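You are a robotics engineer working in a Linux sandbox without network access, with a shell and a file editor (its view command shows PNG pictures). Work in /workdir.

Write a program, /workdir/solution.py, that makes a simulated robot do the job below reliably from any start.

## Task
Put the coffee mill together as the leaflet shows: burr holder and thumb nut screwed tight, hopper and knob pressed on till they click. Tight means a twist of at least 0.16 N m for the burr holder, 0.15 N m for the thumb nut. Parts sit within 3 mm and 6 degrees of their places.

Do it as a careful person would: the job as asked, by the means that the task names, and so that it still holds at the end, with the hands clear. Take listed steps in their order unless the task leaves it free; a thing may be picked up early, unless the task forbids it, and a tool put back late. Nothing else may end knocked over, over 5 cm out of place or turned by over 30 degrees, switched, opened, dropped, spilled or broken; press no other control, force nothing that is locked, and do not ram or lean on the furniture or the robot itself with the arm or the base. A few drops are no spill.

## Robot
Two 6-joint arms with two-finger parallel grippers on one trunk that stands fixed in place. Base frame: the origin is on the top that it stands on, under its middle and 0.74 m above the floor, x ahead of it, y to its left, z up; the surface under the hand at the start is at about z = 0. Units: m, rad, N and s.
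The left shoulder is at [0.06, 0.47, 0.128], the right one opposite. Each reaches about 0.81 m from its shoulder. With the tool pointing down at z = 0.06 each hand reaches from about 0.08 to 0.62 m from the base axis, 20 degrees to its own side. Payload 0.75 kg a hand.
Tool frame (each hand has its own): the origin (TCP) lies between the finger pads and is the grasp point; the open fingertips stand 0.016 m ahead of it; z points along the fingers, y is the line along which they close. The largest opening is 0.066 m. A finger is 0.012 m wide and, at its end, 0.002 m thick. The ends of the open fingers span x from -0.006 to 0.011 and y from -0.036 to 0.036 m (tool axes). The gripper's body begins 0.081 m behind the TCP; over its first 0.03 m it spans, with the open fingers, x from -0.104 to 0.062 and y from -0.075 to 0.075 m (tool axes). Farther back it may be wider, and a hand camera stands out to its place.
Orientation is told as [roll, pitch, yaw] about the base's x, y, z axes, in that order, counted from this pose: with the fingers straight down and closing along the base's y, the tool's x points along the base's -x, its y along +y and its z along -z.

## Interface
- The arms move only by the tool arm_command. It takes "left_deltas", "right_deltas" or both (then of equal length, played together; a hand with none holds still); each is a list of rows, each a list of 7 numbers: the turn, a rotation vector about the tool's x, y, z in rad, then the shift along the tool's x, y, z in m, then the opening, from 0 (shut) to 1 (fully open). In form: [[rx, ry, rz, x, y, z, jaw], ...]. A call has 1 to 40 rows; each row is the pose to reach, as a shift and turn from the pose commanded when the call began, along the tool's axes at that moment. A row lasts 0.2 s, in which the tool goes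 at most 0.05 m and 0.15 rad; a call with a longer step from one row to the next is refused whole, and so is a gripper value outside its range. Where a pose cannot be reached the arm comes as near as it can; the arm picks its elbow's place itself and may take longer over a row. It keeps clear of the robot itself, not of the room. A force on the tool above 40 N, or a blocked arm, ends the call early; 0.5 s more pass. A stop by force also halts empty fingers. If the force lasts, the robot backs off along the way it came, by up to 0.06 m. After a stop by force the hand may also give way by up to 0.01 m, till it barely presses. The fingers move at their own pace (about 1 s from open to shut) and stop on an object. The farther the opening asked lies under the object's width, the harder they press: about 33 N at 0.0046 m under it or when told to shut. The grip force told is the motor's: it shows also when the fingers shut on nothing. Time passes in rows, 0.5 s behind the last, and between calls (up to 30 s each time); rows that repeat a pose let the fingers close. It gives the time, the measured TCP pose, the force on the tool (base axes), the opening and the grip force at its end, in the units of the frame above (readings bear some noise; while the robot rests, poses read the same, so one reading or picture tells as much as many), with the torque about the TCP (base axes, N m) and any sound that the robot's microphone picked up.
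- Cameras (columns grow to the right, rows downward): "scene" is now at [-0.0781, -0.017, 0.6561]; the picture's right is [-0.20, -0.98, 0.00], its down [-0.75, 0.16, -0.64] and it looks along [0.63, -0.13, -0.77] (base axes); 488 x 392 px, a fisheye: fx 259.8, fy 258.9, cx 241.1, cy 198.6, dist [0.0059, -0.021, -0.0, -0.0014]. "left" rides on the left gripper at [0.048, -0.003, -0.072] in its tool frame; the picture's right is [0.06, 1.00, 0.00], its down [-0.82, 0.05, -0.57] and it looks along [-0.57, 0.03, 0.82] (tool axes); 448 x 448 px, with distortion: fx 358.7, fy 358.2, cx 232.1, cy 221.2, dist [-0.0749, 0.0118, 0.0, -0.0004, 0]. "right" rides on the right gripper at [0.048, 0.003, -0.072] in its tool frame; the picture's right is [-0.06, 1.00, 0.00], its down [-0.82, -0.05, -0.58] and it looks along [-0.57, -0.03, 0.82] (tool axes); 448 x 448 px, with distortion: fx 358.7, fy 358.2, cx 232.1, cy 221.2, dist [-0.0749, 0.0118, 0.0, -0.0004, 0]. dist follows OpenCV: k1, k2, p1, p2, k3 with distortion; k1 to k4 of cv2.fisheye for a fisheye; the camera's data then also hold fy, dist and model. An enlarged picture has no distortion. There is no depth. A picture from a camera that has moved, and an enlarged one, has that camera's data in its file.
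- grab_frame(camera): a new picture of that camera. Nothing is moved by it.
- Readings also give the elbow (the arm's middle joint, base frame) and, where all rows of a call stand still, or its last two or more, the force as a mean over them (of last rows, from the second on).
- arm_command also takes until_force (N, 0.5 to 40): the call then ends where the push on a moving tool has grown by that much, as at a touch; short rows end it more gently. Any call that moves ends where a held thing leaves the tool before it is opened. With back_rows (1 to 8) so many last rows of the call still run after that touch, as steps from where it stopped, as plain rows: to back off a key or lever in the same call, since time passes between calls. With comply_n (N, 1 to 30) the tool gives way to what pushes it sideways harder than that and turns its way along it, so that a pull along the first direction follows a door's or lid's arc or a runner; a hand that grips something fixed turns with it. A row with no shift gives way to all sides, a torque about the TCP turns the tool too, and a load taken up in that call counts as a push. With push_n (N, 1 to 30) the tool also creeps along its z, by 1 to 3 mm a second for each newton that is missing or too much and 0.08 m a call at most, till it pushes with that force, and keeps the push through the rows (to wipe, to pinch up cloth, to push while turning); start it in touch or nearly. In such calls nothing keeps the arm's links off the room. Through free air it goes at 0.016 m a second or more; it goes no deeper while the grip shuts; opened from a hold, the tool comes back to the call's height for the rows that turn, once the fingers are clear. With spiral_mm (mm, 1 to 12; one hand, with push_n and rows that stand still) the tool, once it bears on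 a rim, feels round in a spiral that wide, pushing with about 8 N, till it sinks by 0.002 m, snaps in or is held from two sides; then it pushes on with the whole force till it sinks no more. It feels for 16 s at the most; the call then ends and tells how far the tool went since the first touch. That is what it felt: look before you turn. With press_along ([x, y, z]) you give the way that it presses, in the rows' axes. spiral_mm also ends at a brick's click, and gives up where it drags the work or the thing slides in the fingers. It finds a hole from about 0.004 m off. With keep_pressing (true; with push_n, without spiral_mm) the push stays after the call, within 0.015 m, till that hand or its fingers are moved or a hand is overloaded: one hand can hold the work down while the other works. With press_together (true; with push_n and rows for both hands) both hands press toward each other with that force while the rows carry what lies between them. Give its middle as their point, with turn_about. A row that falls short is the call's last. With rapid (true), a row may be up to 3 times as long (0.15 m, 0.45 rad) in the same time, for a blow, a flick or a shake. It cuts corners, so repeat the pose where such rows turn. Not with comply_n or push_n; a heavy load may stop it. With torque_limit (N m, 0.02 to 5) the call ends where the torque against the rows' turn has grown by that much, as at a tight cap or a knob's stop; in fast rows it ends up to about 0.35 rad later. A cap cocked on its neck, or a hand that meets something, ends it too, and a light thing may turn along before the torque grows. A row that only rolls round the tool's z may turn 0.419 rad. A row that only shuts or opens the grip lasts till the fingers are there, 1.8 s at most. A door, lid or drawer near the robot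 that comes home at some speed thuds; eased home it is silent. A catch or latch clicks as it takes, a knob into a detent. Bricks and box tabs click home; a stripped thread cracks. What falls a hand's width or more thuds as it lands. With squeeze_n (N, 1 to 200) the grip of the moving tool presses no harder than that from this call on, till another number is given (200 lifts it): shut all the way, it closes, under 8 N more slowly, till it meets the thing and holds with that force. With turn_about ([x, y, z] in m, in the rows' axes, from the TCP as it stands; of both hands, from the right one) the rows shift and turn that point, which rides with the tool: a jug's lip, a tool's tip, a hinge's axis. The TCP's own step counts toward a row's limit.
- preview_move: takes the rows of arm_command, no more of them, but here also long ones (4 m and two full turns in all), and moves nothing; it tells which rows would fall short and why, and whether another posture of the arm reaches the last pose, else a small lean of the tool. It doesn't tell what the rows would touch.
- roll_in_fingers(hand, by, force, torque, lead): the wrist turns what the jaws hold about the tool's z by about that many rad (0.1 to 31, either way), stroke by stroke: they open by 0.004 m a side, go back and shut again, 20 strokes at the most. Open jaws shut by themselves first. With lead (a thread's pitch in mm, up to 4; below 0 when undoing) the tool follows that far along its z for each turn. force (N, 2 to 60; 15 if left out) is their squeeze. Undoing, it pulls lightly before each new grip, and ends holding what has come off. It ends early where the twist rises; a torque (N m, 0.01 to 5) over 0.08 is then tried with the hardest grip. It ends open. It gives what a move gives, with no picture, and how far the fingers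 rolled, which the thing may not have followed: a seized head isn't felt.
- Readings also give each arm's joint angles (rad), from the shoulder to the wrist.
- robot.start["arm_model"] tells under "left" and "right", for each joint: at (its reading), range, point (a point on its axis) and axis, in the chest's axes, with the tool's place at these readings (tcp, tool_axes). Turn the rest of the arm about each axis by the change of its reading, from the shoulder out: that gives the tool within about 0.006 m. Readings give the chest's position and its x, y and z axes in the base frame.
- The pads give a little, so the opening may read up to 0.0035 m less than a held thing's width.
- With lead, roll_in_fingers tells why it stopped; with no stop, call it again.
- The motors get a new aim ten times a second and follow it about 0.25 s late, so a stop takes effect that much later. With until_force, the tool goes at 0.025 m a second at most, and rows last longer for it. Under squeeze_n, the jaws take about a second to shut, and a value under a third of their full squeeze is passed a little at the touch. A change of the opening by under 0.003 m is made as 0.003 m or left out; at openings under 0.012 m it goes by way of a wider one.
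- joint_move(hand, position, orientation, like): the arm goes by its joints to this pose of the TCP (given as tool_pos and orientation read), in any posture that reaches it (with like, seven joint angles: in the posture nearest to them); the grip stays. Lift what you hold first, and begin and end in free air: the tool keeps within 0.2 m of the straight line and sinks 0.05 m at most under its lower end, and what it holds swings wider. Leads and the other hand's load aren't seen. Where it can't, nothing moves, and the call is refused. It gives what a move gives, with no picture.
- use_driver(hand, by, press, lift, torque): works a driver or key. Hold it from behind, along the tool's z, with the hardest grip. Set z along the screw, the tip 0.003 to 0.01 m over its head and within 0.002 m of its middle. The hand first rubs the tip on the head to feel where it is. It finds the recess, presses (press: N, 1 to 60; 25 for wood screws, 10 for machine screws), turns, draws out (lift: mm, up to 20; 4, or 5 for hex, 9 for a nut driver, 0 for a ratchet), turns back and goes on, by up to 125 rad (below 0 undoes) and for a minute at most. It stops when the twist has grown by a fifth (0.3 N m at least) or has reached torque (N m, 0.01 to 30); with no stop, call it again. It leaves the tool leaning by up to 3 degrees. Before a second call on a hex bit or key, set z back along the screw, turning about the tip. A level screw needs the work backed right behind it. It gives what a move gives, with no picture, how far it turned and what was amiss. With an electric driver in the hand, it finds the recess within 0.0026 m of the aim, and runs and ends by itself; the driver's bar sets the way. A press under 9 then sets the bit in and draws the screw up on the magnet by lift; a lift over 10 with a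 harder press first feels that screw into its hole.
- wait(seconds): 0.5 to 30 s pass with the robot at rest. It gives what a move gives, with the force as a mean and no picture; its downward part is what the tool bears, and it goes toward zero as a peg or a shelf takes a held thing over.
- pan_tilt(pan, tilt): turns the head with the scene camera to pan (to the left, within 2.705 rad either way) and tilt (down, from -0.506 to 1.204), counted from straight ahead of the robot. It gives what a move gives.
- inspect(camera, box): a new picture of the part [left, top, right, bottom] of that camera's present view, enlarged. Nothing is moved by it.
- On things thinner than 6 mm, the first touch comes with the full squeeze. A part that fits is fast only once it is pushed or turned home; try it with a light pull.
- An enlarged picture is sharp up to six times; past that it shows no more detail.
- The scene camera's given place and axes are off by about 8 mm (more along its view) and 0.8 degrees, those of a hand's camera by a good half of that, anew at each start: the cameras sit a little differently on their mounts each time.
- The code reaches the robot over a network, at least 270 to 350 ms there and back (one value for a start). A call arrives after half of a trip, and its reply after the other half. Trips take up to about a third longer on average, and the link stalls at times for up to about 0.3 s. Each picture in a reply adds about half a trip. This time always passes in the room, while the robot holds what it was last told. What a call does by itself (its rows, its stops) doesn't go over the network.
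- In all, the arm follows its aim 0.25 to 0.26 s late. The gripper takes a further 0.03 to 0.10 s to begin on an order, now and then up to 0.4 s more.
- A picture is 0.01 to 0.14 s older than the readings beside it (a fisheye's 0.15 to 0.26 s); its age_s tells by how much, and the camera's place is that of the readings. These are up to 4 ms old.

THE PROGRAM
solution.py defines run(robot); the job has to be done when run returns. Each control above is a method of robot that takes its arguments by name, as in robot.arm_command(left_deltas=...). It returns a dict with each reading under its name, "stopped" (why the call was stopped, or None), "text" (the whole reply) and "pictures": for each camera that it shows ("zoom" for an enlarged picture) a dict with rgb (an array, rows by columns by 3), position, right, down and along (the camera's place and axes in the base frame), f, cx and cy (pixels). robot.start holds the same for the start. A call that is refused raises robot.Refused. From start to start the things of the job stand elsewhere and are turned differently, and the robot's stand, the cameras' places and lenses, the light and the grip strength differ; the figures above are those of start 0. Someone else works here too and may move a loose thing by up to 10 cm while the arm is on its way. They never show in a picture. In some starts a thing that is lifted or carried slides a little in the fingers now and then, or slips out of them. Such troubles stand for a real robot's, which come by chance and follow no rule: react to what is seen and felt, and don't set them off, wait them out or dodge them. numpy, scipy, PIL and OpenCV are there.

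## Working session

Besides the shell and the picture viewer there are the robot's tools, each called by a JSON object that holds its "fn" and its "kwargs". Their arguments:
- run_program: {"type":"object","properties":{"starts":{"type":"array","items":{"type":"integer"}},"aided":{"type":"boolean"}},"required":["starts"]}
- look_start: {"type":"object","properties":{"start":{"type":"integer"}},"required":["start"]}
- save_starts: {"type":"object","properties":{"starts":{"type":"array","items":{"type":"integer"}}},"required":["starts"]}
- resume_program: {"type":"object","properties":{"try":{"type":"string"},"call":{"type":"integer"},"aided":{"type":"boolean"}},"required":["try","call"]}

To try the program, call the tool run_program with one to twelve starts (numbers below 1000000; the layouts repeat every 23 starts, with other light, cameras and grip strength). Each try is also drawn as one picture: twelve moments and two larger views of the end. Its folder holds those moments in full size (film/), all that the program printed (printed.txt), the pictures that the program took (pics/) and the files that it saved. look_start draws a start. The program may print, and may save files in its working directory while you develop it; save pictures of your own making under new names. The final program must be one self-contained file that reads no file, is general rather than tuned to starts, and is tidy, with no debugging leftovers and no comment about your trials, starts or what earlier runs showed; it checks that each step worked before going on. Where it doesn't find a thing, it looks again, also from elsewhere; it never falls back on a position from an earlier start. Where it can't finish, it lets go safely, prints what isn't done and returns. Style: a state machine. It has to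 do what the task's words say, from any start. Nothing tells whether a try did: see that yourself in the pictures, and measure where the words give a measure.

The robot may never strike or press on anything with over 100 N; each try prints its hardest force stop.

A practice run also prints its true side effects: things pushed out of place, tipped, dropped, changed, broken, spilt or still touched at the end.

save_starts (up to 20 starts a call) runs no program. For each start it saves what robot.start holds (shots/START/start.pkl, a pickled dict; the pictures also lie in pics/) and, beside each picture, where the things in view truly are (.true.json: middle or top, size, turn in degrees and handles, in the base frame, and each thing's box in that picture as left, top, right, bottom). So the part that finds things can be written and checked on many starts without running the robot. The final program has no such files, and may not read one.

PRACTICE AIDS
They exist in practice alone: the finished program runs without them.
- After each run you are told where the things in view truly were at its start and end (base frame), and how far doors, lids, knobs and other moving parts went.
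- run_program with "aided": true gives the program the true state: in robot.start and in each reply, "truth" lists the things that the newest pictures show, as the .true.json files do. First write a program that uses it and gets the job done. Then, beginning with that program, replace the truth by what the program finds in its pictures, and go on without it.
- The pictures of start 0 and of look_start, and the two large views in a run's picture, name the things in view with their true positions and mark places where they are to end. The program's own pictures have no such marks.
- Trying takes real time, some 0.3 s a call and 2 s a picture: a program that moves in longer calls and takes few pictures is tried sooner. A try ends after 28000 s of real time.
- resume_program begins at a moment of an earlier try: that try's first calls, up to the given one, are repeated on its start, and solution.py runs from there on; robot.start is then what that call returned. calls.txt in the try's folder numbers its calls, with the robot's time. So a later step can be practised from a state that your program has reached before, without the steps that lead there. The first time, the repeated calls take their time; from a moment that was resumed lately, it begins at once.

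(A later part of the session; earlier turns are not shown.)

{"fn": "run_program", "kwargs": {"starts": [110,111,112,113,114,115,116,117,118,119,120,121]}}

```text
start 110: the program ran to its end; ended at 1268 s after 590 calls; force stops 0; side effects: none; picture: runs/040_start110/film.png
truly, at the start (base frame, m): coffee mill jar middle [0.292, -0.074, 0.036], turned 53.0 degrees; mill spindle middle [0.365, -0.24, 0.045], turned 88.0 degrees; ring burr middle [0.377, 0.216, 0.015], turned 125.0 degrees; mill crank middle [0.276, -0.287, 0.017], turned -88.0 degrees; burr holder middle [0.297, 0.125, 0.019], turned 95.0 degrees; mill hopper middle [0.359, -0.33, 0.029], turned 88.0 degrees; thumb nut middle [0.387, 0.13, 0.013], turned 95.0 degrees; crank knob middle [0.287, 0.215, 0.021], turned 95.0 degrees; leaflet middle [0.557, 0.044, 0.133], turned -91.0 degrees; dish tray middle [0.318, -0.288, 0.006], turned -92.0 degrees; dish tray middle [0.335, 0.17, 0.006], turned -85.0 degrees
truly, at the end (base frame, m): coffee mill jar middle [0.166, 0.006, 0.036], turned -81.0 degrees; mill spindle middle [0.167, 0.006, 0.118], turned 176.0 degrees; ring burr middle [0.166, 0.006, 0.087], turned 68.0 degrees; mill crank middle [0.208, 0.007, 0.147], turned 2.0 degrees; burr holder middle [0.166, 0.006, 0.074], turned -112.0 degrees; mill hopper middle [0.166, 0.006, 0.102], turned 54.0 degrees; thumb nut middle [0.167, 0.006, 0.155], turned 62.0 degrees; crank knob middle [0.247, 0.009, 0.156], turned 145.0 degrees; dish tray middle [0.318, -0.288, 0.006], turned -92.0 degrees; dish tray middle [0.335, 0.17, 0.006], turned -85.0 degrees; checked tea towel middle [0.309, 0.595, 0.021], its own corners [[0.298, 0.599, 0.001], [0.382, 0.661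, 0.001], [0.266, 0.684, 0.001], [0.289, 0.428, 0.001]], 29% lying open; leaflet middle [0.557, 0.044, 0.133], turned -91.0 degrees
The mill is put together.

start 111: the program ran to its end; ended at 252 s after 156 calls; force stops 0; side effects: none; picture: runs/040_start111/film.png
truly, at the start (base frame, m): coffee mill jar middle [0.32, -0.167, 0.036], turned -94.0 degrees; mill spindle middle [0.392, -0.306, 0.045], turned 90.0 degrees; ring burr middle [0.39, 0.162, 0.015], turned 124.0 degrees; mill crank middle [0.305, -0.357, 0.017], turned -86.0 degrees; burr holder middle [0.309, 0.072, 0.019], turned 94.0 degrees; mill hopper middle [0.39, -0.396, 0.029], turned 90.0 degrees; thumb nut middle [0.399, 0.075, 0.013], turned 94.0 degrees; crank knob middle [0.3, 0.162, 0.021], turned 94.0 degrees; dish tray middle [0.348, 0.117, 0.006], turned -86.0 degrees; dish tray middle [0.347, -0.357, 0.006], turned -90.0 degrees; leaflet middle [0.603, -0.078, 0.133], turned -92.0 degrees
truly, at the end (base frame, m): coffee mill jar middle [0.32, -0.167, 0.036], turned -94.0 degrees; mill spindle middle [0.392, -0.306, 0.045], turned 90.0 degrees; ring burr middle [0.39, 0.162, 0.015], turned 124.0 degrees; mill crank middle [0.305, -0.357, 0.017], turned -86.0 degrees; burr holder middle [0.309, 0.072, 0.019], turned 94.0 degrees; mill hopper middle [0.39, -0.396, 0.029], turned 90.0 degrees; thumb nut middle [0.399, 0.075, 0.013], turned 94.0 degrees; crank knob middle [0.3, 0.162, 0.021], turned 94.0 degrees; dish tray middle [0.347, -0.357, 0.006], turned -90.0 degrees; checked tea towel middle [0.309, 0.495, 0.021], its own corners [[0.298, 0.499, 0.001], [0.382, 0.561, 0.001], [0.266, 0.584, 0.001], [0.289, 0.328, 0.001]], 29% lying open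; dish tray middle [0.348, 0.117, 0.006], turned -86.0 degrees; leaflet middle [0.603, -0.078, 0.133], turned -92.0 degrees
calibrate: the left camera shows none of the parts
calibrate: the left camera shows none of the parts
calibrate: the left camera shows none of the parts
calibrate: the left camera shows none of the parts
calibrate: the left camera shows none of the parts
calibrate: the left camera shows none of the parts
calibrate: the left camera shows none of the parts
calibrate: the left camera shows none of the parts
calibrate: the left camera shows none of the parts
calibrate: the left camera shows none of the parts
calibrate: the left camera shows none of the parts
calibrate: the left camera shows none of the parts
calibrate: the left camera shows none of the parts
Not done: jar, holder, spindle, ring, hopper, crank, nut, knob

start 112: the program ran to its end; ended at 1377 s after 666 calls; force stops 0; side effects: none; picture: runs/040_start112/film.png
truly, at the start (base frame, m): coffee mill jar middle [0.28, -0.056, 0.036], turned 122.0 degrees; mill spindle middle [0.381, -0.264, 0.045], turned 76.0 degrees; ring burr middle [0.376, 0.207, 0.015], turned 142.0 degrees; mill crank middle [0.284, -0.291, 0.017], turned -100.0 degrees; burr holder middle [0.326, 0.097, 0.019], turned 112.0 degrees; mill hopper middle [0.356, -0.35, 0.029], turned 76.0 degrees; thumb nut middle [0.411, 0.127, 0.013], turned 112.0 degrees; crank knob middle [0.29, 0.179, 0.021], turned 112.0 degrees; dish tray middle [0.35, 0.151, 0.006], turned -68.0 degrees; leaflet middle [0.609, -0.052, 0.133], turned -84.0 degrees; dish tray middle [0.325, -0.301, 0.006], turned -104.0 degrees; checked tea towel middle [0.309, 0.544, 0.021], its own corners [[0.298,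 0.549, 0.001], [0.382, 0.611, 0.001], [0.266, 0.634, 0.001], [0.289, 0.378, 0.001]], 29% lying open
truly, at the end (base frame, m): coffee mill jar middle [0.165, 0.003, 0.036], turned 34.0 degrees; mill spindle middle [0.166, 0.004, 0.118], turned 174.0 degrees; ring burr middle [0.165, 0.003, 0.087], turned 90.0 degrees; mill crank middle [0.207, 0.003, 0.147], turned 0.0 degrees; burr holder middle [0.165, 0.003, 0.074], turned -90.0 degrees; mill hopper middle [0.165, 0.003, 0.102], turned 50.0 degrees; thumb nut middle [0.167, 0.004, 0.155], turned -120.0 degrees; crank knob middle [0.247, 0.003, 0.156], turned 157.0 degrees; dish tray middle [0.325, -0.301, 0.006], turned -104.0 degrees; dish tray middle [0.35, 0.151, 0.006], turned -68.0 degrees; checked tea towel middle [0.309, 0.544, 0.021], its own corners [[0.298, 0.549, 0.001], [0.382, 0.611, 0.001], [0.266, 0.634, 0.001], [0.289, 0.378, 0.001]], 29% lying open; leaflet middle [0.609, -0.052, 0.133], turned -84.0 degrees
pick: the crank is not under the right hand
The mill is put together.

start 113: the program ran to its end; ended at 1281 s after 631 calls; force stops 0; side effects: none; picture: runs/040_start113/film.png
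truly, at the start (base frame, m): coffee mill jar middle [0.32, -0.117, 0.036], turned -73.0 degrees; mill spindle middle [0.388, -0.323, 0.045], turned 69.0 degrees; ring burr middle [0.359, 0.144, 0.015], turned 135.0 degrees; mill crank middle [0.289, -0.34, 0.017], turned -107.0 degrees; burr holder middle [0.296, 0.04, 0.019], turned 105.0 degrees; mill hopper middle [0.354, -0.407, 0.029], turned 69.0 degrees; thumb nut middle [0.384, 0.06, 0.013], turned 105.0 degrees; crank knob middle [0.27, 0.126, 0.021], turned 105.0 degrees; dish tray middle [0.326, 0.092, 0.006], turned -75.0 degrees; dish tray middle [0.329, -0.354, 0.006], turned -111.0 degrees; leaflet middle [0.591, -0.063, 0.133], turned -91.0 degrees; checked tea towel middle [0.309, 0.495, 0.021], its own corners [[0.298, 0.499, 0.001], [0.382, 0.561, 0.001], [0.266, 0.584, 0.001], [0.289, 0.328, 0.001]], 29% lying open
truly, at the end (base frame, m): coffee mill jar middle [0.167, 0.001, 0.036], turned -138.0 degrees; mill spindle middle [0.168, 0.001, 0.118], turned 174.0 degrees; ring burr middle [0.167, 0.001, 0.087], turned 141.0 degrees; mill crank middle [0.209, 0.001, 0.147], turned 0.0 degrees; burr holder middle [0.167, 0.001, 0.074], turned -39.0 degrees; mill hopper middle [0.167, 0.001, 0.102], turned 54.0 degrees; thumb nut middle [0.169, 0.001, 0.155], turned -179.0 degrees; crank knob middle [0.249, 0.001, 0.156], turned 132.0 degrees; dish tray middle [0.329, -0.354, 0.006], turned -111.0 degrees; checked tea towel middle [0.309, 0.495, 0.021], its own corners [[0.298, 0.499, 0.001], [0.382, 0.561, 0.001], [0.266, 0.584, 0.001], [0.289, 0.328, 0.001]], 29% lying open; dish tray middle [0.326, 0.092, 0.006], turned -75.0 degrees; leaflet middle [0.591, -0.063, 0.133], turned -91.0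 degrees
The mill is put together.

start 114: the program ran to its end; ended at 1306 s after 622 calls; force stops 0; side effects: none; picture: runs/040_start114/film.png
truly, at the start (base frame, m): coffee mill jar middle [0.311, -0.199, 0.036], turned -137.0 degrees; mill spindle middle [0.374, -0.405, 0.045], turned 98.0 degrees; ring burr middle [0.374, 0.031, 0.015], turned 109.0 degrees; mill crank middle [0.294, -0.467, 0.017], turned -78.0 degrees; burr holder middle [0.273, -0.034, 0.019], turned 79.0 degrees; mill hopper middle [0.383, -0.495, 0.029], turned 98.0 degrees; thumb nut middle [0.36, -0.055, 0.013], turned 79.0 degrees; crank knob middle [0.287, 0.054, 0.021], turned 79.0 degrees; dish tray middle [0.322, -0.002, 0.006], turned -101.0 degrees; dish tray middle [0.336, -0.461, 0.006], turned -82.0 degrees; leaflet middle [0.58, -0.112, 0.133], turned -99.0 degrees; checked tea towel middle [0.309, 0.395, 0.021], its own corners [[0.298, 0.399, 0.001], [0.382, 0.461, 0.001], [0.266, 0.484, 0.001], [0.289, 0.228, 0.001]], 29% lying open
truly, at the end (base frame, m): coffee mill jar middle [0.156, -0.003, 0.036], turned 52.0 degrees; mill spindle middle [0.157, -0.003, 0.118], turned -95.0 degrees; ring burr middle [0.156, -0.004, 0.087], turned -139.0 degrees; mill crank middle [0.199, -0.003, 0.147], turned 1.0 degrees; burr holder middle [0.156, -0.003, 0.074], turned -139.0 degrees; mill hopper middle [0.156, -0.003, 0.102], turned 131.0 degrees; thumb nut middle [0.158, -0.004, 0.156], turned 121.0 degrees; crank knob middle [0.238, -0.002, 0.156], turned 174.0 degrees; checked tea towel middle [0.309, 0.395, 0.021], its own corners [[0.298, 0.399, 0.001], [0.382, 0.461, 0.001], [0.266, 0.484, 0.001], [0.289, 0.228, 0.001]], 29%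 lying open; dish tray middle [0.336, -0.461, 0.006], turned -82.0 degrees; leaflet middle [0.58, -0.112, 0.133], turned -99.0 degrees; dish tray middle [0.322, -0.002, 0.006], turned -101.0 degrees
pick: not in its place any more: jar
The mill is put together.

start 115: the program ran to its end; ended at 1515 s after 669 calls; force stops 0; side effects: none; picture: runs/040_start115/film.png
truly, at the start (base frame, m): coffee mill jar middle [0.342, -0.188, 0.036], turned 24.0 degrees; mill spindle middle [0.369, -0.361, 0.045], turned 81.0 degrees; ring burr middle [0.379, 0.129, 0.015], turned 122.0 degrees; mill crank middle [0.275, -0.397, 0.017], turned -95.0 degrees; burr holder middle [0.296, 0.041, 0.019], turned 92.0 degrees; mill hopper middle [0.352, -0.449, 0.029], turned 81.0 degrees; thumb nut middle [0.386, 0.042, 0.013], turned 92.0 degrees; crank knob middle [0.289, 0.131, 0.021], turned 92.0 degrees; dish tray middle [0.336, 0.085, 0.006], turned -88.0 degrees; leaflet middle [0.59, -0.186, 0.133], turned -80.0 degrees; dish tray middle [0.317, -0.403, 0.006], turned -99.0 degrees
truly, at the end (base frame, m): coffee mill jar middle [0.164, -0.001, 0.036], turned -112.0 degrees; mill spindle middle [0.165, 0.0, 0.118], turned -96.0 degrees; ring burr middle [0.164, -0.001, 0.087], turned -124.0 degrees; mill crank middle [0.206, -0.001, 0.147], turned -1.0 degrees; burr holder middle [0.164, -0.001, 0.074], turned -124.0 degrees; mill hopper middle [0.164, -0.001, 0.102], turned 65.0 degrees; thumb nut middle [0.165, -0.001, 0.156], turned 149.0 degrees; crank knob middle [0.245, -0.001, 0.156], turned 143.0 degrees; dish tray middle [0.317, -0.403, 0.006], turned -99.0 degrees; checked tea towel middle [0.309, 0.495, 0.021], its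 own corners [[0.298, 0.499, 0.001], [0.382, 0.561, 0.001], [0.266, 0.584, 0.001], [0.289, 0.328, 0.001]], 29% lying open; leaflet middle [0.59, -0.186, 0.133], turned -80.0 degrees; dish tray middle [0.336, 0.085, 0.006], turned -88.0 degrees
insert: the jar has left the right hand
The mill is put together.

start 116: the program ran to its end; ended at 1346 s after 638 calls; force stops 0; side effects: none; picture: runs/040_start116/film.png
truly, at the start (base frame, m): coffee mill jar middle [0.334, -0.287, 0.036], turned 151.0 degrees; mill spindle middle [0.359, -0.43, 0.045], turned 104.0 degrees; ring burr middle [0.382, 0.025, 0.015], turned 110.0 degrees; mill crank middle [0.287, -0.5, 0.017], turned -72.0 degrees; burr holder middle [0.282, -0.043, 0.019], turned 80.0 degrees; mill hopper middle [0.378, -0.518, 0.029], turned 104.0 degrees; thumb nut middle [0.371, -0.061, 0.013], turned 80.0 degrees; crank knob middle [0.294, 0.046, 0.021], turned 80.0 degrees; dish tray middle [0.331, -0.008, 0.006], turned -100.0 degrees; leaflet middle [0.579, -0.344, 0.133], turned -92.0 degrees; dish tray middle [0.327, -0.489, 0.006], turned -76.0 degrees; checked tea towel middle [0.309, 0.395, 0.021], its own corners [[0.298, 0.399, 0.001], [0.382, 0.461, 0.001], [0.266, 0.484, 0.001], [0.289, 0.228, 0.001]], 29% lying open
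truly, at the end (base frame, m): coffee mill jar middle [0.158, 0.002, 0.036], turned 114.0 degrees; mill spindle middle [0.159, 0.002, 0.118], turned 83.0 degrees; ring burr middle [0.158, 0.002, 0.087], turned -145.0 degrees; mill crank middle [0.201, 0.001, 0.147], turned -1.0 degrees; burr holder middle [0.158, 0.002, 0.074], turned -145.0 degrees; mill hopper middle [0.158, 0.002, 0.102], turned 147.0 degrees; thumb nut middle [0.16, 0.002, 0.155], turned -121.0 degrees; crank knob middle [0.24, 0.0, 0.156], turned 167.0 degrees; checked tea towel middle [0.309, 0.395, 0.021], its own corners [[0.298, 0.399, 0.001], [0.382, 0.461, 0.001], [0.266, 0.484, 0.001], [0.289, 0.228, 0.001]], 29% lying open; leaflet middle [0.579, -0.344, 0.133], turned -92.0 degrees; dish tray middle [0.327, -0.489, 0.006], turned -76.0 degrees; dish tray middle [0.331, -0.009, 0.006], turned -100.0 degrees
The mill is put together.

start 117: the program ran to its end; ended at 1398 s after 647 calls; force stops 0; side effects: none; picture: runs/040_start117/film.png
truly, at the start (base frame, m): coffee mill jar middle [0.295, -0.132, 0.036], turned 67.0 degrees; mill spindle middle [0.403, -0.272, 0.045], turned 73.0 degrees; ring burr middle [0.372, 0.181, 0.015], turned 142.0 degrees; mill crank middle [0.305, -0.294, 0.017], turned -103.0 degrees; burr holder middle [0.323, 0.071, 0.019], turned 112.0 degrees; mill hopper middle [0.373, -0.357, 0.029], turned 73.0 degrees; thumb nut middle [0.407, 0.102, 0.013], turned 112.0 degrees; crank knob middle [0.286, 0.153, 0.021], turned 112.0 degrees; dish tray middle [0.346, 0.125, 0.006], turned -68.0 degrees; dish tray middle [0.345, -0.306, 0.006], turned -107.0 degrees; leaflet middle [0.592, -0.2, 0.133], turned -86.0 degrees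; checked tea towel middle [0.309, 0.545, 0.021], its own corners [[0.298, 0.549, 0.001], [0.382, 0.611, 0.001], [0.266, 0.634, 0.001], [0.289, 0.378, 0.001]], 29% lying open
truly, at the end (base frame, m): coffee mill jar middle [0.161, 0.0, 0.036], turned -1.0 degrees; mill spindle middle [0.162, 0.0, 0.118], turned 176.0 degrees; ring burr middle [0.161, 0.0, 0.087], turned 144.0 degrees; mill crank middle [0.203, 0.001, 0.147], turned 2.0 degrees; burr holder middle [0.161, 0.0, 0.074], turned -36.0 degrees; mill hopper middle [0.161, 0.0, 0.102], turned 68.0 degrees; thumb nut middle [0.163, 0.0, 0.156], turned 152.0 degrees; crank knob middle [0.243, 0.002, 0.155], turned 170.0 degrees; dish tray middle [0.345, -0.306, 0.006], turned -107.0 degrees; dish tray middle [0.346, 0.125, 0.006], turned -68.0 degrees; leaflet middle [0.592, -0.2, 0.133], turned -86.0 degrees; checked tea towel middle [0.309, 0.545, 0.021], its own corners [[0.298, 0.549, 0.001], [0.382, 0.611, 0.001], [0.266, 0.634, 0.001], [0.289, 0.378, 0.001]], 29% lying open
pick: not in its place any more: crank
pick: not in its place any more: ring
The mill is put together.

start 118: the program ran to its end; ended at 1248 s after 581 calls; force stops 0; side effects: none; picture: runs/040_start118/film.png
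truly, at the start (base frame, m): coffee mill jar middle [0.296, -0.023, 0.036], turned 143.0 degrees; mill spindle middle [0.377, -0.165, 0.045], turned 84.0 degrees; ring burr middle [0.376, 0.209, 0.015], turned 117.0 degrees; mill crank middle [0.286, -0.207, 0.017], turned -92.0 degrees; burr holder middle [0.285, 0.129, 0.019], turned 87.0 degrees; mill hopper middle [0.366, -0.255, 0.029], turned 84.0 degrees; thumb nut middle [0.375, 0.121, 0.013], turned 87.0 degrees; crank knob middle [0.286, 0.219, 0.021], turned 87.0 degrees; leaflet middle [0.559, 0.021, 0.133], turned -96.0 degrees; dish tray middle [0.328, -0.211, 0.006], turned -96.0 degrees; dish tray middle [0.329, 0.169, 0.006], turned -93.0 degrees; checked tea towel middle [0.309, 0.594, 0.021], its own corners [[0.298, 0.599, 0.001], [0.382, 0.661, 0.001], [0.266, 0.684, 0.001], [0.289, 0.428, 0.001]], 29% lying open
truly, at the end (base frame, m): coffee mill jar middle [0.163, 0.002, 0.036], turned 74.0 degrees; mill spindle middle [0.164, 0.003, 0.118], turned 175.0 degrees; ring burr middle [0.163, 0.003, 0.087], turned 134.0 degrees; mill crank middle [0.205, 0.003, 0.146], turned 1.0 degrees; burr holder middle [0.163, 0.002, 0.074], turned -46.0 degrees; mill hopper middle [0.163, 0.002, 0.102], turned 42.0 degrees; thumb nut middle [0.165, 0.002, 0.156], turned 151.0 degrees; crank knob middle [0.245, 0.003, 0.155], turned 141.0 degrees; dish tray middle [0.328, -0.211, 0.006], turned -96.0 degrees; dish tray middle [0.329, 0.169, 0.006], turned -93.0 degrees; checked tea towel middle [0.309, 0.594, 0.021], its own corners [[0.298, 0.599, 0.001], [0.382, 0.661, 0.001], [0.266, 0.684, 0.001], [0.289, 0.428, 0.001]], 29% lying open; leaflet middle [0.559, 0.021, 0.133], turned -96.0 degrees
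pick: not in its place any more: ring
The mill is put together.

start 119: the program ran to its end; ended at 1251 s after 591 calls; force stops 0; side effects: none; picture: runs/040_start119/film.png
truly, at the start (base frame, m): coffee mill jar middle [0.364, -0.103, 0.036], turned 170.0 degrees; mill spindle middle [0.383, -0.355, 0.045], turned 76.0 degrees; ring burr middle [0.367, 0.166, 0.015], turned 118.0 degrees; mill crank middle [0.287, -0.384, 0.017], turned -100.0 degrees; burr holder middle [0.278, 0.085, 0.019], turned 88.0 degrees; mill hopper middle [0.359, -0.442, 0.029], turned 76.0 degrees; thumb nut middle [0.368, 0.079, 0.013], turned 88.0 degrees; crank knob middle [0.278, 0.175, 0.021], turned 88.0 degrees; dish tray middle [0.321, 0.126, 0.006], turned -92.0 degrees; leaflet middle [0.573, -0.087, 0.133], turned -93.0 degrees; checked tea towel middle [0.309, 0.495, 0.021], its own corners [[0.298, 0.499, 0.001], [0.382, 0.561, 0.001], [0.266, 0.584, 0.001], [0.289, 0.328, 0.001]], 29% lying open; dish tray middle [0.328, -0.393, 0.006], turned -104.0 degrees
truly, at the end (base frame, m): coffee mill jar middle [0.16, 0.003, 0.036], turned 93.0 degrees; mill spindle middle [0.16, 0.003, 0.118], turned 171.0 degrees; ring burr middle [0.16, 0.003, 0.087], turned 117.0 degrees; mill crank middle [0.202, 0.0, 0.147], turned -3.0 degrees; burr holder middle [0.16, 0.003, 0.074], turned -63.0 degrees; mill hopper middle [0.16, 0.003, 0.102], turned 83.0 degrees; thumb nut middle [0.161, 0.002, 0.156], turned 147.0 degrees; crank knob middle [0.241, -0.002, 0.156], turned 133.0 degrees; dish tray middle [0.328, -0.393, 0.006], turned -104.0 degrees; dish tray middle [0.321, 0.126, 0.006], turned -92.0 degrees; checked tea towel middle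 [0.309, 0.495, 0.021], its own corners [[0.298, 0.499, 0.001], [0.382, 0.561, 0.001], [0.266, 0.584, 0.001], [0.289, 0.328, 0.001]], 29% lying open; leaflet middle [0.573, -0.087, 0.133], turned -93.0 degrees
The mill is put together.

start 120: the program ran to its end; ended at 1402 s after 653 calls; force stops 0; side effects: none; picture: runs/040_start120/film.png
truly, at the start (base frame, m): coffee mill jar middle [0.294, -0.104, 0.036], turned 131.0 degrees; mill spindle middle [0.374, -0.308, 0.045], turned 85.0 degrees; ring burr middle [0.36, 0.145, 0.015], turned 131.0 degrees; mill crank middle [0.282, -0.35, 0.017], turned -91.0 degrees; burr holder middle [0.29, 0.046, 0.019], turned 101.0 degrees; mill hopper middle [0.362, -0.397, 0.029], turned 85.0 degrees; thumb nut middle [0.379, 0.06, 0.013], turned 101.0 degrees; crank knob middle [0.271, 0.134, 0.021], turned 101.0 degrees; dish tray middle [0.324, 0.095, 0.006], turned -79.0 degrees; leaflet middle [0.556, -0.09, 0.133], turned -94.0 degrees; dish tray middle [0.324, -0.353, 0.006], turned -95.0 degrees; checked tea towel middle [0.309, 0.495, 0.021], its own corners [[0.298, 0.499, 0.001], [0.382, 0.561, 0.001], [0.266, 0.584, 0.001], [0.289, 0.328, 0.001]], 29% lying open
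truly, at the end (base frame, m): coffee mill jar middle [0.156, -0.004, 0.036], turned 57.0 degrees; mill spindle middle [0.157, -0.005, 0.118], turned -96.0 degrees; ring burr middle [0.156, -0.004, 0.087], turned 126.0 degrees; mill crank middle [0.198, -0.005, 0.147], turned 0.0 degrees; burr holder middle [0.156, -0.004, 0.074], turned -53.0 degrees; mill hopper middle [0.156, -0.004, 0.102], turned 58.0 degrees; thumb nut middle [0.157, -0.005, 0.156], turned -120.0 degrees; crank knob middle [0.237, -0.005, 0.156], turned 152.0 degrees; dish tray middle [0.324, -0.353, 0.006], turned -95.0 degrees; checked tea towel middle [0.309, 0.495, 0.021], its own corners [[0.298, 0.499, 0.001], [0.382, 0.561, 0.001], [0.266, 0.584, 0.001], [0.289, 0.328, 0.001]], 29% lying open; dish tray middle [0.324, 0.095, 0.006], turned -79.0 degrees; leaflet middle [0.556, -0.09, 0.133], turned -94.0 degrees
fasten: the right camera does not show the crank
recover: the right hand cannot reach [ 0.12 -0.19  0.13]
The mill is put together.

start 121: the program ran to its end; ended at 1310 s after 614 calls; force stops 0; side effects: none; picture: runs/040_start121/film.png
truly, at the start (base frame, m): coffee mill jar middle [0.334, -0.191, 0.036], turned 137.0 degrees; mill spindle middle [0.374, -0.401, 0.045], turned 101.0 degrees; ring burr middle [0.363, 0.026, 0.015], turned 93.0 degrees; mill crank middle [0.299, -0.468, 0.017], turned -75.0 degrees; burr holder middle [0.247, -0.01, 0.019], turned 63.0 degrees; mill hopper middle [0.389, -0.49, 0.029], turned 101.0 degrees; thumb nut middle [0.326, -0.053, 0.013], turned 63.0 degrees; crank knob middle [0.285, 0.072, 0.021], turned 63.0 degrees; dish tray middle [0.304, 0.009, 0.006], turned -117.0 degrees; leaflet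 middle [0.575, -0.32, 0.133], turned -88.0 degrees; dish tray middle [0.34, -0.459, 0.006], turned -79.0 degrees
truly, at the end (base frame, m): coffee mill jar middle [0.157, 0.001, 0.036], turned 84.0 degrees; mill spindle middle [0.157, 0.002, 0.118], turned 85.0 degrees; ring burr middle [0.156, 0.001, 0.087], turned 44.0 degrees; mill crank middle [0.199, 0.002, 0.147], turned 1.0 degrees; burr holder middle [0.157, 0.001, 0.074], turned -135.0 degrees; mill hopper middle [0.157, 0.001, 0.102], turned 48.0 degrees; thumb nut middle [0.158, 0.001, 0.156], turned 121.0 degrees; crank knob middle [0.238, 0.003, 0.156], turned 143.0 degrees; checked tea towel middle [0.309, 0.444, 0.021], its own corners [[0.298, 0.449, 0.001], [0.382, 0.511, 0.001], [0.266, 0.534, 0.001], [0.289, 0.278, 0.001]], 29% lying open; dish tray middle [0.34, -0.459, 0.006], turned -79.0 degrees; leaflet middle [0.575, -0.32, 0.133], turned -88.0 degrees; dish tray middle [0.304, 0.009, 0.006], turned -117.0 degrees
The mill is put together.
```

```bash
cd /workdir; wc -l src/*; ls runs | tail -20
```

```text
  109 src/10_geometry.py
  145 src/20_shapes.py
  353 src/30_belief.py
  275 src/40_arm.py
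  404 src/50_bench.py
  177 src/60_finder.py
  480 src/70_job.py
 1943 total
037_start10
037_start11
037_start12
037_start4
037_start5
037_start7
038_start4
039_start4
040_start110
040_start111
040_start112
040_start113
040_start114
040_start115
040_start116
040_start117
040_start118
040_start119
040_start120
040_start121
```

```bash
cd /workdir; cat runs/040_start111/log.txt | head -120; ls runs/040_start111 runs/040_start111/views | head -80
```

```text
[  0    0.0] STATE START jar left cpu 1
[  2    2.0] travel left 1 5.0 [320.0, 300.0, 250.0] lean [0.0, 0.0] yaw 145.6
[  3    6.3] travel right 1 5.0 [320.0, -300.0, 250.0] lean [0.0, 0.0] yaw -145.6
[  7   11.9]     v001_s 
[  7   11.9] STATE SEARCH jar left cpu 1
[  9   11.9] finds hopper:0.91@391,-400/0 nut:0.85@403,74/0 spindle:0.82@394,-310/0 crank:0.80@304,-320/0 knob:0.80@304,161/0 crank:0.79@303,-320/0 ring:0.77@395,161/0 holder:0.63@312,71/0
[  9   11.9]     v002_s   spin(spindle):-24/0.15/0.12 spin(crank):-8/0.28/-0.01 spin(ring):86/0.24/0.21 spin(holder):-48/0.31/0.28
[  9   11.9]     v003_s 
[ 17   11.9] finds jar:0.76@315,-168/0 jar:0.75@314,-167/0
[ 17   11.9]     v004_s   holder:0.64/245 ring:0.51/110 nut:0.00/54 knob:0.86 | holder:0.76 ring:0.87 nut:0.98 knob:0.97 gain 0.24! knob:0.97 spindle:0.51/105 hopper:0.95 crank:0.00/166 | spindle:0.82 hopper:0.95 crank:0.77 gain 0.18! crank:0.77   spin(holder):-42/0.68/0.63 spin(ring):38/0.79/0.78 spin(spindle):14/0.56/0.53 spin(crank):0/0.61/0.03 spin(crank):0/0.61/0.05
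[ 17   11.9]     v005_s 
[ 17   11.9]     v006_s 
[ 17   11.9]     v007_s 
[ 17   11.9]     v008_s 
[ 17   11.9]     v009_s 
[ 17   11.9]     v010_s 
[ 17   11.9]     v011_s 
[ 17   11.9] STATE CALIBRATE jar left cpu 25
[ 18   11.9]     v012_l hand:0.98
[ 18   11.9] travel left 1 5.0 [296.7, 160.4, 155.7] lean [-9.3, 11.6] yaw 128.8
[ 20   46.2]     v013_l 
[ 20   46.2] TROUBLE the left camera shows none of the parts
[ 20   46.2] STATE RECOVER jar left cpu 26
[ 22   49.2] STATE START jar left cpu 26
[ 24   51.2] travel left 1 5.0 [320.0, 300.0, 250.0] lean [0.0, 0.0] yaw 145.6
[ 26   54.9]     v014_s 
[ 26   54.9] STATE SEARCH jar left cpu 26
[ 28   54.9]     v015_s holder:0.84 ring:0.93 nut:1.00 knob:0.99 spindle:0.88 hopper:0.94 crank:0.78 spin(holder):-2/0.69/0.64 spin(ring):-2/0.80/0.78 spin(spindle):12/0.55/0.52 spin(crank):0/0.60/0.03
[ 28   54.9]     v016_s 
[ 28   54.9] STATE CALIBRATE jar left cpu 28
[ 29   54.9]     v017_l hand:0.99
[ 29   54.9] travel left 1 5.0 [296.4, 159.9, 155.6] lean [-9.3, 11.6] yaw 128.7
[ 31   62.7]     v018_l 
[ 31   62.7] TROUBLE the left camera shows none of the parts
[ 31   62.7] STATE RECOVER jar left cpu 28
[ 33   65.6] STATE START jar left cpu 28
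[ 35   67.6] travel left 1 5.0 [320.0, 300.0, 250.0] lean [0.0, 0.0] yaw 145.6
[ 37   71.3]     v019_s 
[ 37   71.3] STATE SEARCH jar left cpu 28
[ 39   71.3]     v020_s holder:0.82 ring:0.94 nut:0.98 knob:0.97 spindle:0.87 hopper:0.94 crank:0.79 spin(holder):0/0.69/0.65 spin(ring):-2/0.81/0.78 spin(spindle):2/0.55/0.53 spin(crank):0/0.60/0.03
[ 39   71.3]     v021_s 
[ 39   71.3] STATE CALIBRATE jar left cpu 30
[ 40   71.3]     v022_l hand:0.99
[ 40   71.3] travel left 1 5.0 [296.2, 159.5, 155.6] lean [-9.3, 11.6] yaw 128.7
[ 42   78.6]     v023_l 
[ 42   78.6] TROUBLE the left camera shows none of the parts
[ 42   78.6] STATE RECOVER jar left cpu 30
[ 44   81.5] STATE START jar left cpu 30
[ 46   83.5] travel left 1 5.0 [320.0, 300.0, 250.0] lean [0.0, 0.0] yaw 145.6
[ 48   87.2]     v024_s 
[ 48   87.2] STATE SEARCH jar left cpu 30
[ 50   87.2]     v025_s holder:0.83 ring:0.92 nut:0.98 knob:0.99 spindle:0.86 hopper:0.94 crank:0.78 spin(holder):0/0.69/0.64 spin(ring):-2/0.81/0.78 spin(spindle):2/0.55/0.52 spin(crank):0/0.60/0.03
[ 50   87.2]     v026_s 
[ 50   87.2] STATE CALIBRATE jar left cpu 32
[ 51   87.2]     v027_l hand:0.99
[ 51   87.2] travel left 1 5.0 [296.1, 159.3, 155.6] lean [-9.3, 11.6] yaw 128.7
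[ 53   94.7]     v028_l 
[ 53   94.7] TROUBLE the left camera shows none of the parts
[ 53   94.7] STATE RECOVER jar left cpu 32
[ 55   97.6] STATE START jar left cpu 32
[ 57   99.6] travel left 1 5.0 [320.0, 300.0, 250.0] lean [0.0, 0.0] yaw 145.6
[ 59  103.2]     v029_s 
[ 59  103.2] STATE SEARCH jar left cpu 32
[ 61  103.2]     v030_s holder:0.81 ring:0.93 nut:0.96 knob:0.99 spindle:0.87 hopper:0.94 crank:0.79 spin(holder):0/0.70/0.64 spin(ring):-2/0.81/0.78 spin(spindle):-4/0.55/0.52 spin(crank):0/0.61/0.03
[ 61  103.2]     v031_s 
[ 61  103.2] STATE CALIBRATE jar left cpu 35
[ 62  103.2]     v032_l hand:1.00
[ 62  103.2] travel left 1 5.0 [295.9, 159.2, 155.6] lean [-9.3, 11.6] yaw 128.6
[ 64  111.3]     v033_l 
[ 64  111.3] TROUBLE the left camera shows none of the parts
[ 64  111.3] STATE RECOVER jar left cpu 35
[ 66  114.2] STATE START jar left cpu 35
[ 68  116.3] travel left 1 5.0 [320.0, 300.0, 250.0] lean [0.0, 0.0] yaw 145.6
[ 70  119.9]     v034_s 
[ 70  119.9] STATE SEARCH jar left cpu 35
[ 72  119.9]     v035_s holder:0.81 ring:0.91 nut:0.98 knob:0.99 spindle:0.87 hopper:0.94 crank:0.79 spin(holder):0/0.69/0.64 spin(ring):-2/0.81/0.78 spin(spindle):-2/0.55/0.52 spin(crank):0/0.60/0.03
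[ 72  119.9]     v036_s 
[ 72  119.9] STATE CALIBRATE jar left cpu 37
[ 73  119.9]     v037_l hand:0.99
[ 73  119.9] travel left 1 5.0 [295.8, 159.1, 155.6] lean [-9.3, 11.6] yaw 128.6
[ 75  127.6]     v038_l 
[ 75  127.6] TROUBLE the left camera shows none of the parts
[ 75  127.6] STATE RECOVER jar left cpu 37
[ 77  130.6] STATE START jar left cpu 37
[ 79  132.6] travel left 1 5.0 [320.0, 300.0, 250.0] lean [0.0, 0.0] yaw 145.6
[ 80  136.2] travel right 1 5.0 [320.0, -300.0, 250.0] lean [0.0, 0.0] yaw -145.6
[ 82  137.8]     v039_s 
[ 82  137.8] STATE SEARCH jar left cpu 37
[ 84  137.8]     v040_s holder:0.81 ring:0.93 nut:0.98 knob:0.97 spindle:0.87 hopper:0.94 crank:0.80 spin(holder):0/0.69/0.64 spin(ring):-2/0.81/0.78 spin(spindle):-4/0.55/0.52 spin(crank):0/0.60/0.03
[ 84  137.8]     v041_s 
[ 84  137.8] STATE CALIBRATE jar left cpu 40
[ 85  137.8]     v042_l hand:0.99
[ 85  137.8] travel left 1 5.0 [295.8, 159.0, 155.6] lean [-9.3, 11.6] yaw 128.6
[ 87  145.8]     v043_l 
[ 87  145.8] TROUBLE the left camera shows none of the parts
[ 87  145.8] STATE RECOVER jar left cpu 40
[ 89  148.7] STATE START jar left cpu 40
[ 91  150.8] travel left 1 5.0 [320.0, 300.0, 250.0] lean [0.0, 0.0] yaw 145.6
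[ 92  154.4] travel right 1 5.0 [320.0, -300.0, 250.0] lean [0.0, 0.0] yaw -145.6
[ 94  156.1]     v044_s 
[ 94  156.1] STATE SEARCH jar left cpu 40
[ 96  156.1]     v045_s holder:0.82 ring:0.94 nut:0.98 knob:0.95 spindle:0.87 hopper:0.94 crank:0.78 spin(holder):0/0.69/0.65 spin(ring):-2/0.81/0.78 spin(spindle):-4/0.55/0.52 spin(crank):0/0.60/0.03
[ 96  156.1]     v046_s 
[ 96  156.1] STATE CALIBRATE jar left cpu 43
[ 97  156.1]     v047_l hand:0.99
[ 97  156.1] travel left 1 5.0 [295.7, 158.9, 155.6] lean [-9.3, 11.6] yaw 128.6
[ 99  164.1]     v048_l 
[ 99  164.1] TROUBLE the left camera shows none of the parts
[ 99  164.1] STATE RECOVER jar left cpu 43
[101  167.0] STATE START jar left cpu 43
[103  169.0] travel left 1 5.0 [320.0, 300.0, 250.0] lean [0.0, 0.0] yaw 145.6
[105  172.7]     v049_s 
[105  172.7] STATE SEARCH jar left cpu 43
[107  172.7]     v050_s holder:0.83 ring:0.92 nut:0.95 knob:0.97 spindle:0.86 hopper:0.94 crank:0.79 spin(holder):0/0.69/0.65 spin(ring):-2/0.81/0.78 spin(spindle):-4/0.55/0.53 spin(crank):0/0.61/0.03
[107  172.7]     v051_s 
[107  172.7] STATE CALIBRATE jar left cpu 45
[108  172.7]     v052_l hand:0.99
[108  172.7] travel left 1 5.0 [295.6, 158.9, 155.6] lean [-9.3, 11.6] yaw 128.6
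[110  180.5]     v053_l 
[110  180.5] TROUBLE the left camera shows none of the parts
runs/040_start111:
calls.txt
cp_0000_START_jar.pkl
cp_0007_SEARCH_jar.pkl
cp_0017_CALIBRATE_jar.pkl
cp_0020_RECOVER_jar.pkl
cp_0022_START_jar.pkl
cp_0026_SEARCH_jar.pkl
cp_0028_CALIBRATE_jar.pkl
cp_0031_RECOVER_jar.pkl
cp_0033_START_jar.pkl
cp_0037_SEARCH_jar.pkl
cp_0039_CALIBRATE_jar.pkl
cp_0042_RECOVER_jar.pkl
cp_0044_START_jar.pkl
cp_0048_SEARCH_jar.pkl
cp_0050_CALIBRATE_jar.pkl
cp_0053_RECOVER_jar.pkl
cp_0055_START_jar.pkl
cp_0059_SEARCH_jar.pkl
cp_0061_CALIBRATE_jar.pkl
cp_0064_RECOVER_jar.pkl
cp_0066_START_jar.pkl
cp_0070_SEARCH_jar.pkl
cp_0072_CALIBRATE_jar.pkl
cp_0075_RECOVER_jar.pkl
cp_0077_START_jar.pkl
cp_0082_SEARCH_jar.pkl
cp_0084_CALIBRATE_jar.pkl
cp_0087_RECOVER_jar.pkl
cp_0089_START_jar.pkl
cp_0094_SEARCH_jar.pkl
cp_0096_CALIBRATE_jar.pkl
cp_0099_RECOVER_jar.pkl
cp_0101_START_jar.pkl
cp_0105_SEARCH_jar.pkl
cp_0107_CALIBRATE_jar.pkl
cp_0110_RECOVER_jar.pkl
cp_0112_START_jar.pkl
cp_0116_SEARCH_jar.pkl
cp_0118_CALIBRATE_jar.pkl
cp_0121_RECOVER_jar.pkl
cp_0123_START_jar.pkl
cp_0127_SEARCH_jar.pkl
cp_0129_CALIBRATE_jar.pkl
cp_0132_RECOVER_jar.pkl
cp_0134_START_jar.pkl
cp_0139_SEARCH_jar.pkl
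cp_0141_CALIBRATE_jar.pkl
cp_0144_RECOVER_jar.pkl
cp_0146_START_jar.pkl
cp_0150_SEARCH_jar.pkl
cp_0152_CALIBRATE_jar.pkl
cp_0155_GIVE_UP_jar.pkl
film
film.png
follow.pkl
log.txt
pics
printed.txt
replies.txt
solution.py
views

runs/040_start111/views:
v001_s_.pkl
v002_s_jar-holder-spindle-ring-hopper-crank-nut-knob.pkl
v003_s_jar-holder-spindle-ring-hopper-crank-nut-knob.pkl
v004_s_jar-holder-spindle-ring-hopper-crank-nut-knob.pkl
v005_s_jar-holder-spindle-ring-hopper-crank-nut-knob.pkl
v006_s_jar-holder-spindle-ring-hopper-crank-nut-knob.pkl
v007_s_jar-holder-spindle-ring-hopper-crank-nut-knob.pkl
v008_s_jar-holder-spindle-ring-hopper-crank-nut-knob.pkl
v009_s_jar-holder-spindle-ring-hopper-crank-nut-knob.pkl
v010_s_jar-holder-spindle-ring-hopper-crank-nut-knob.pkl
v011_s_jar-holder-spindle-ring-hopper-crank-nut-knob.pkl
v012_l_hand.pkl
v013_l_holder-ring-knob-nut.pkl
v014_s_.pkl
v015_s_jar-holder-spindle-ring-hopper-crank-nut-knob.pkl
```

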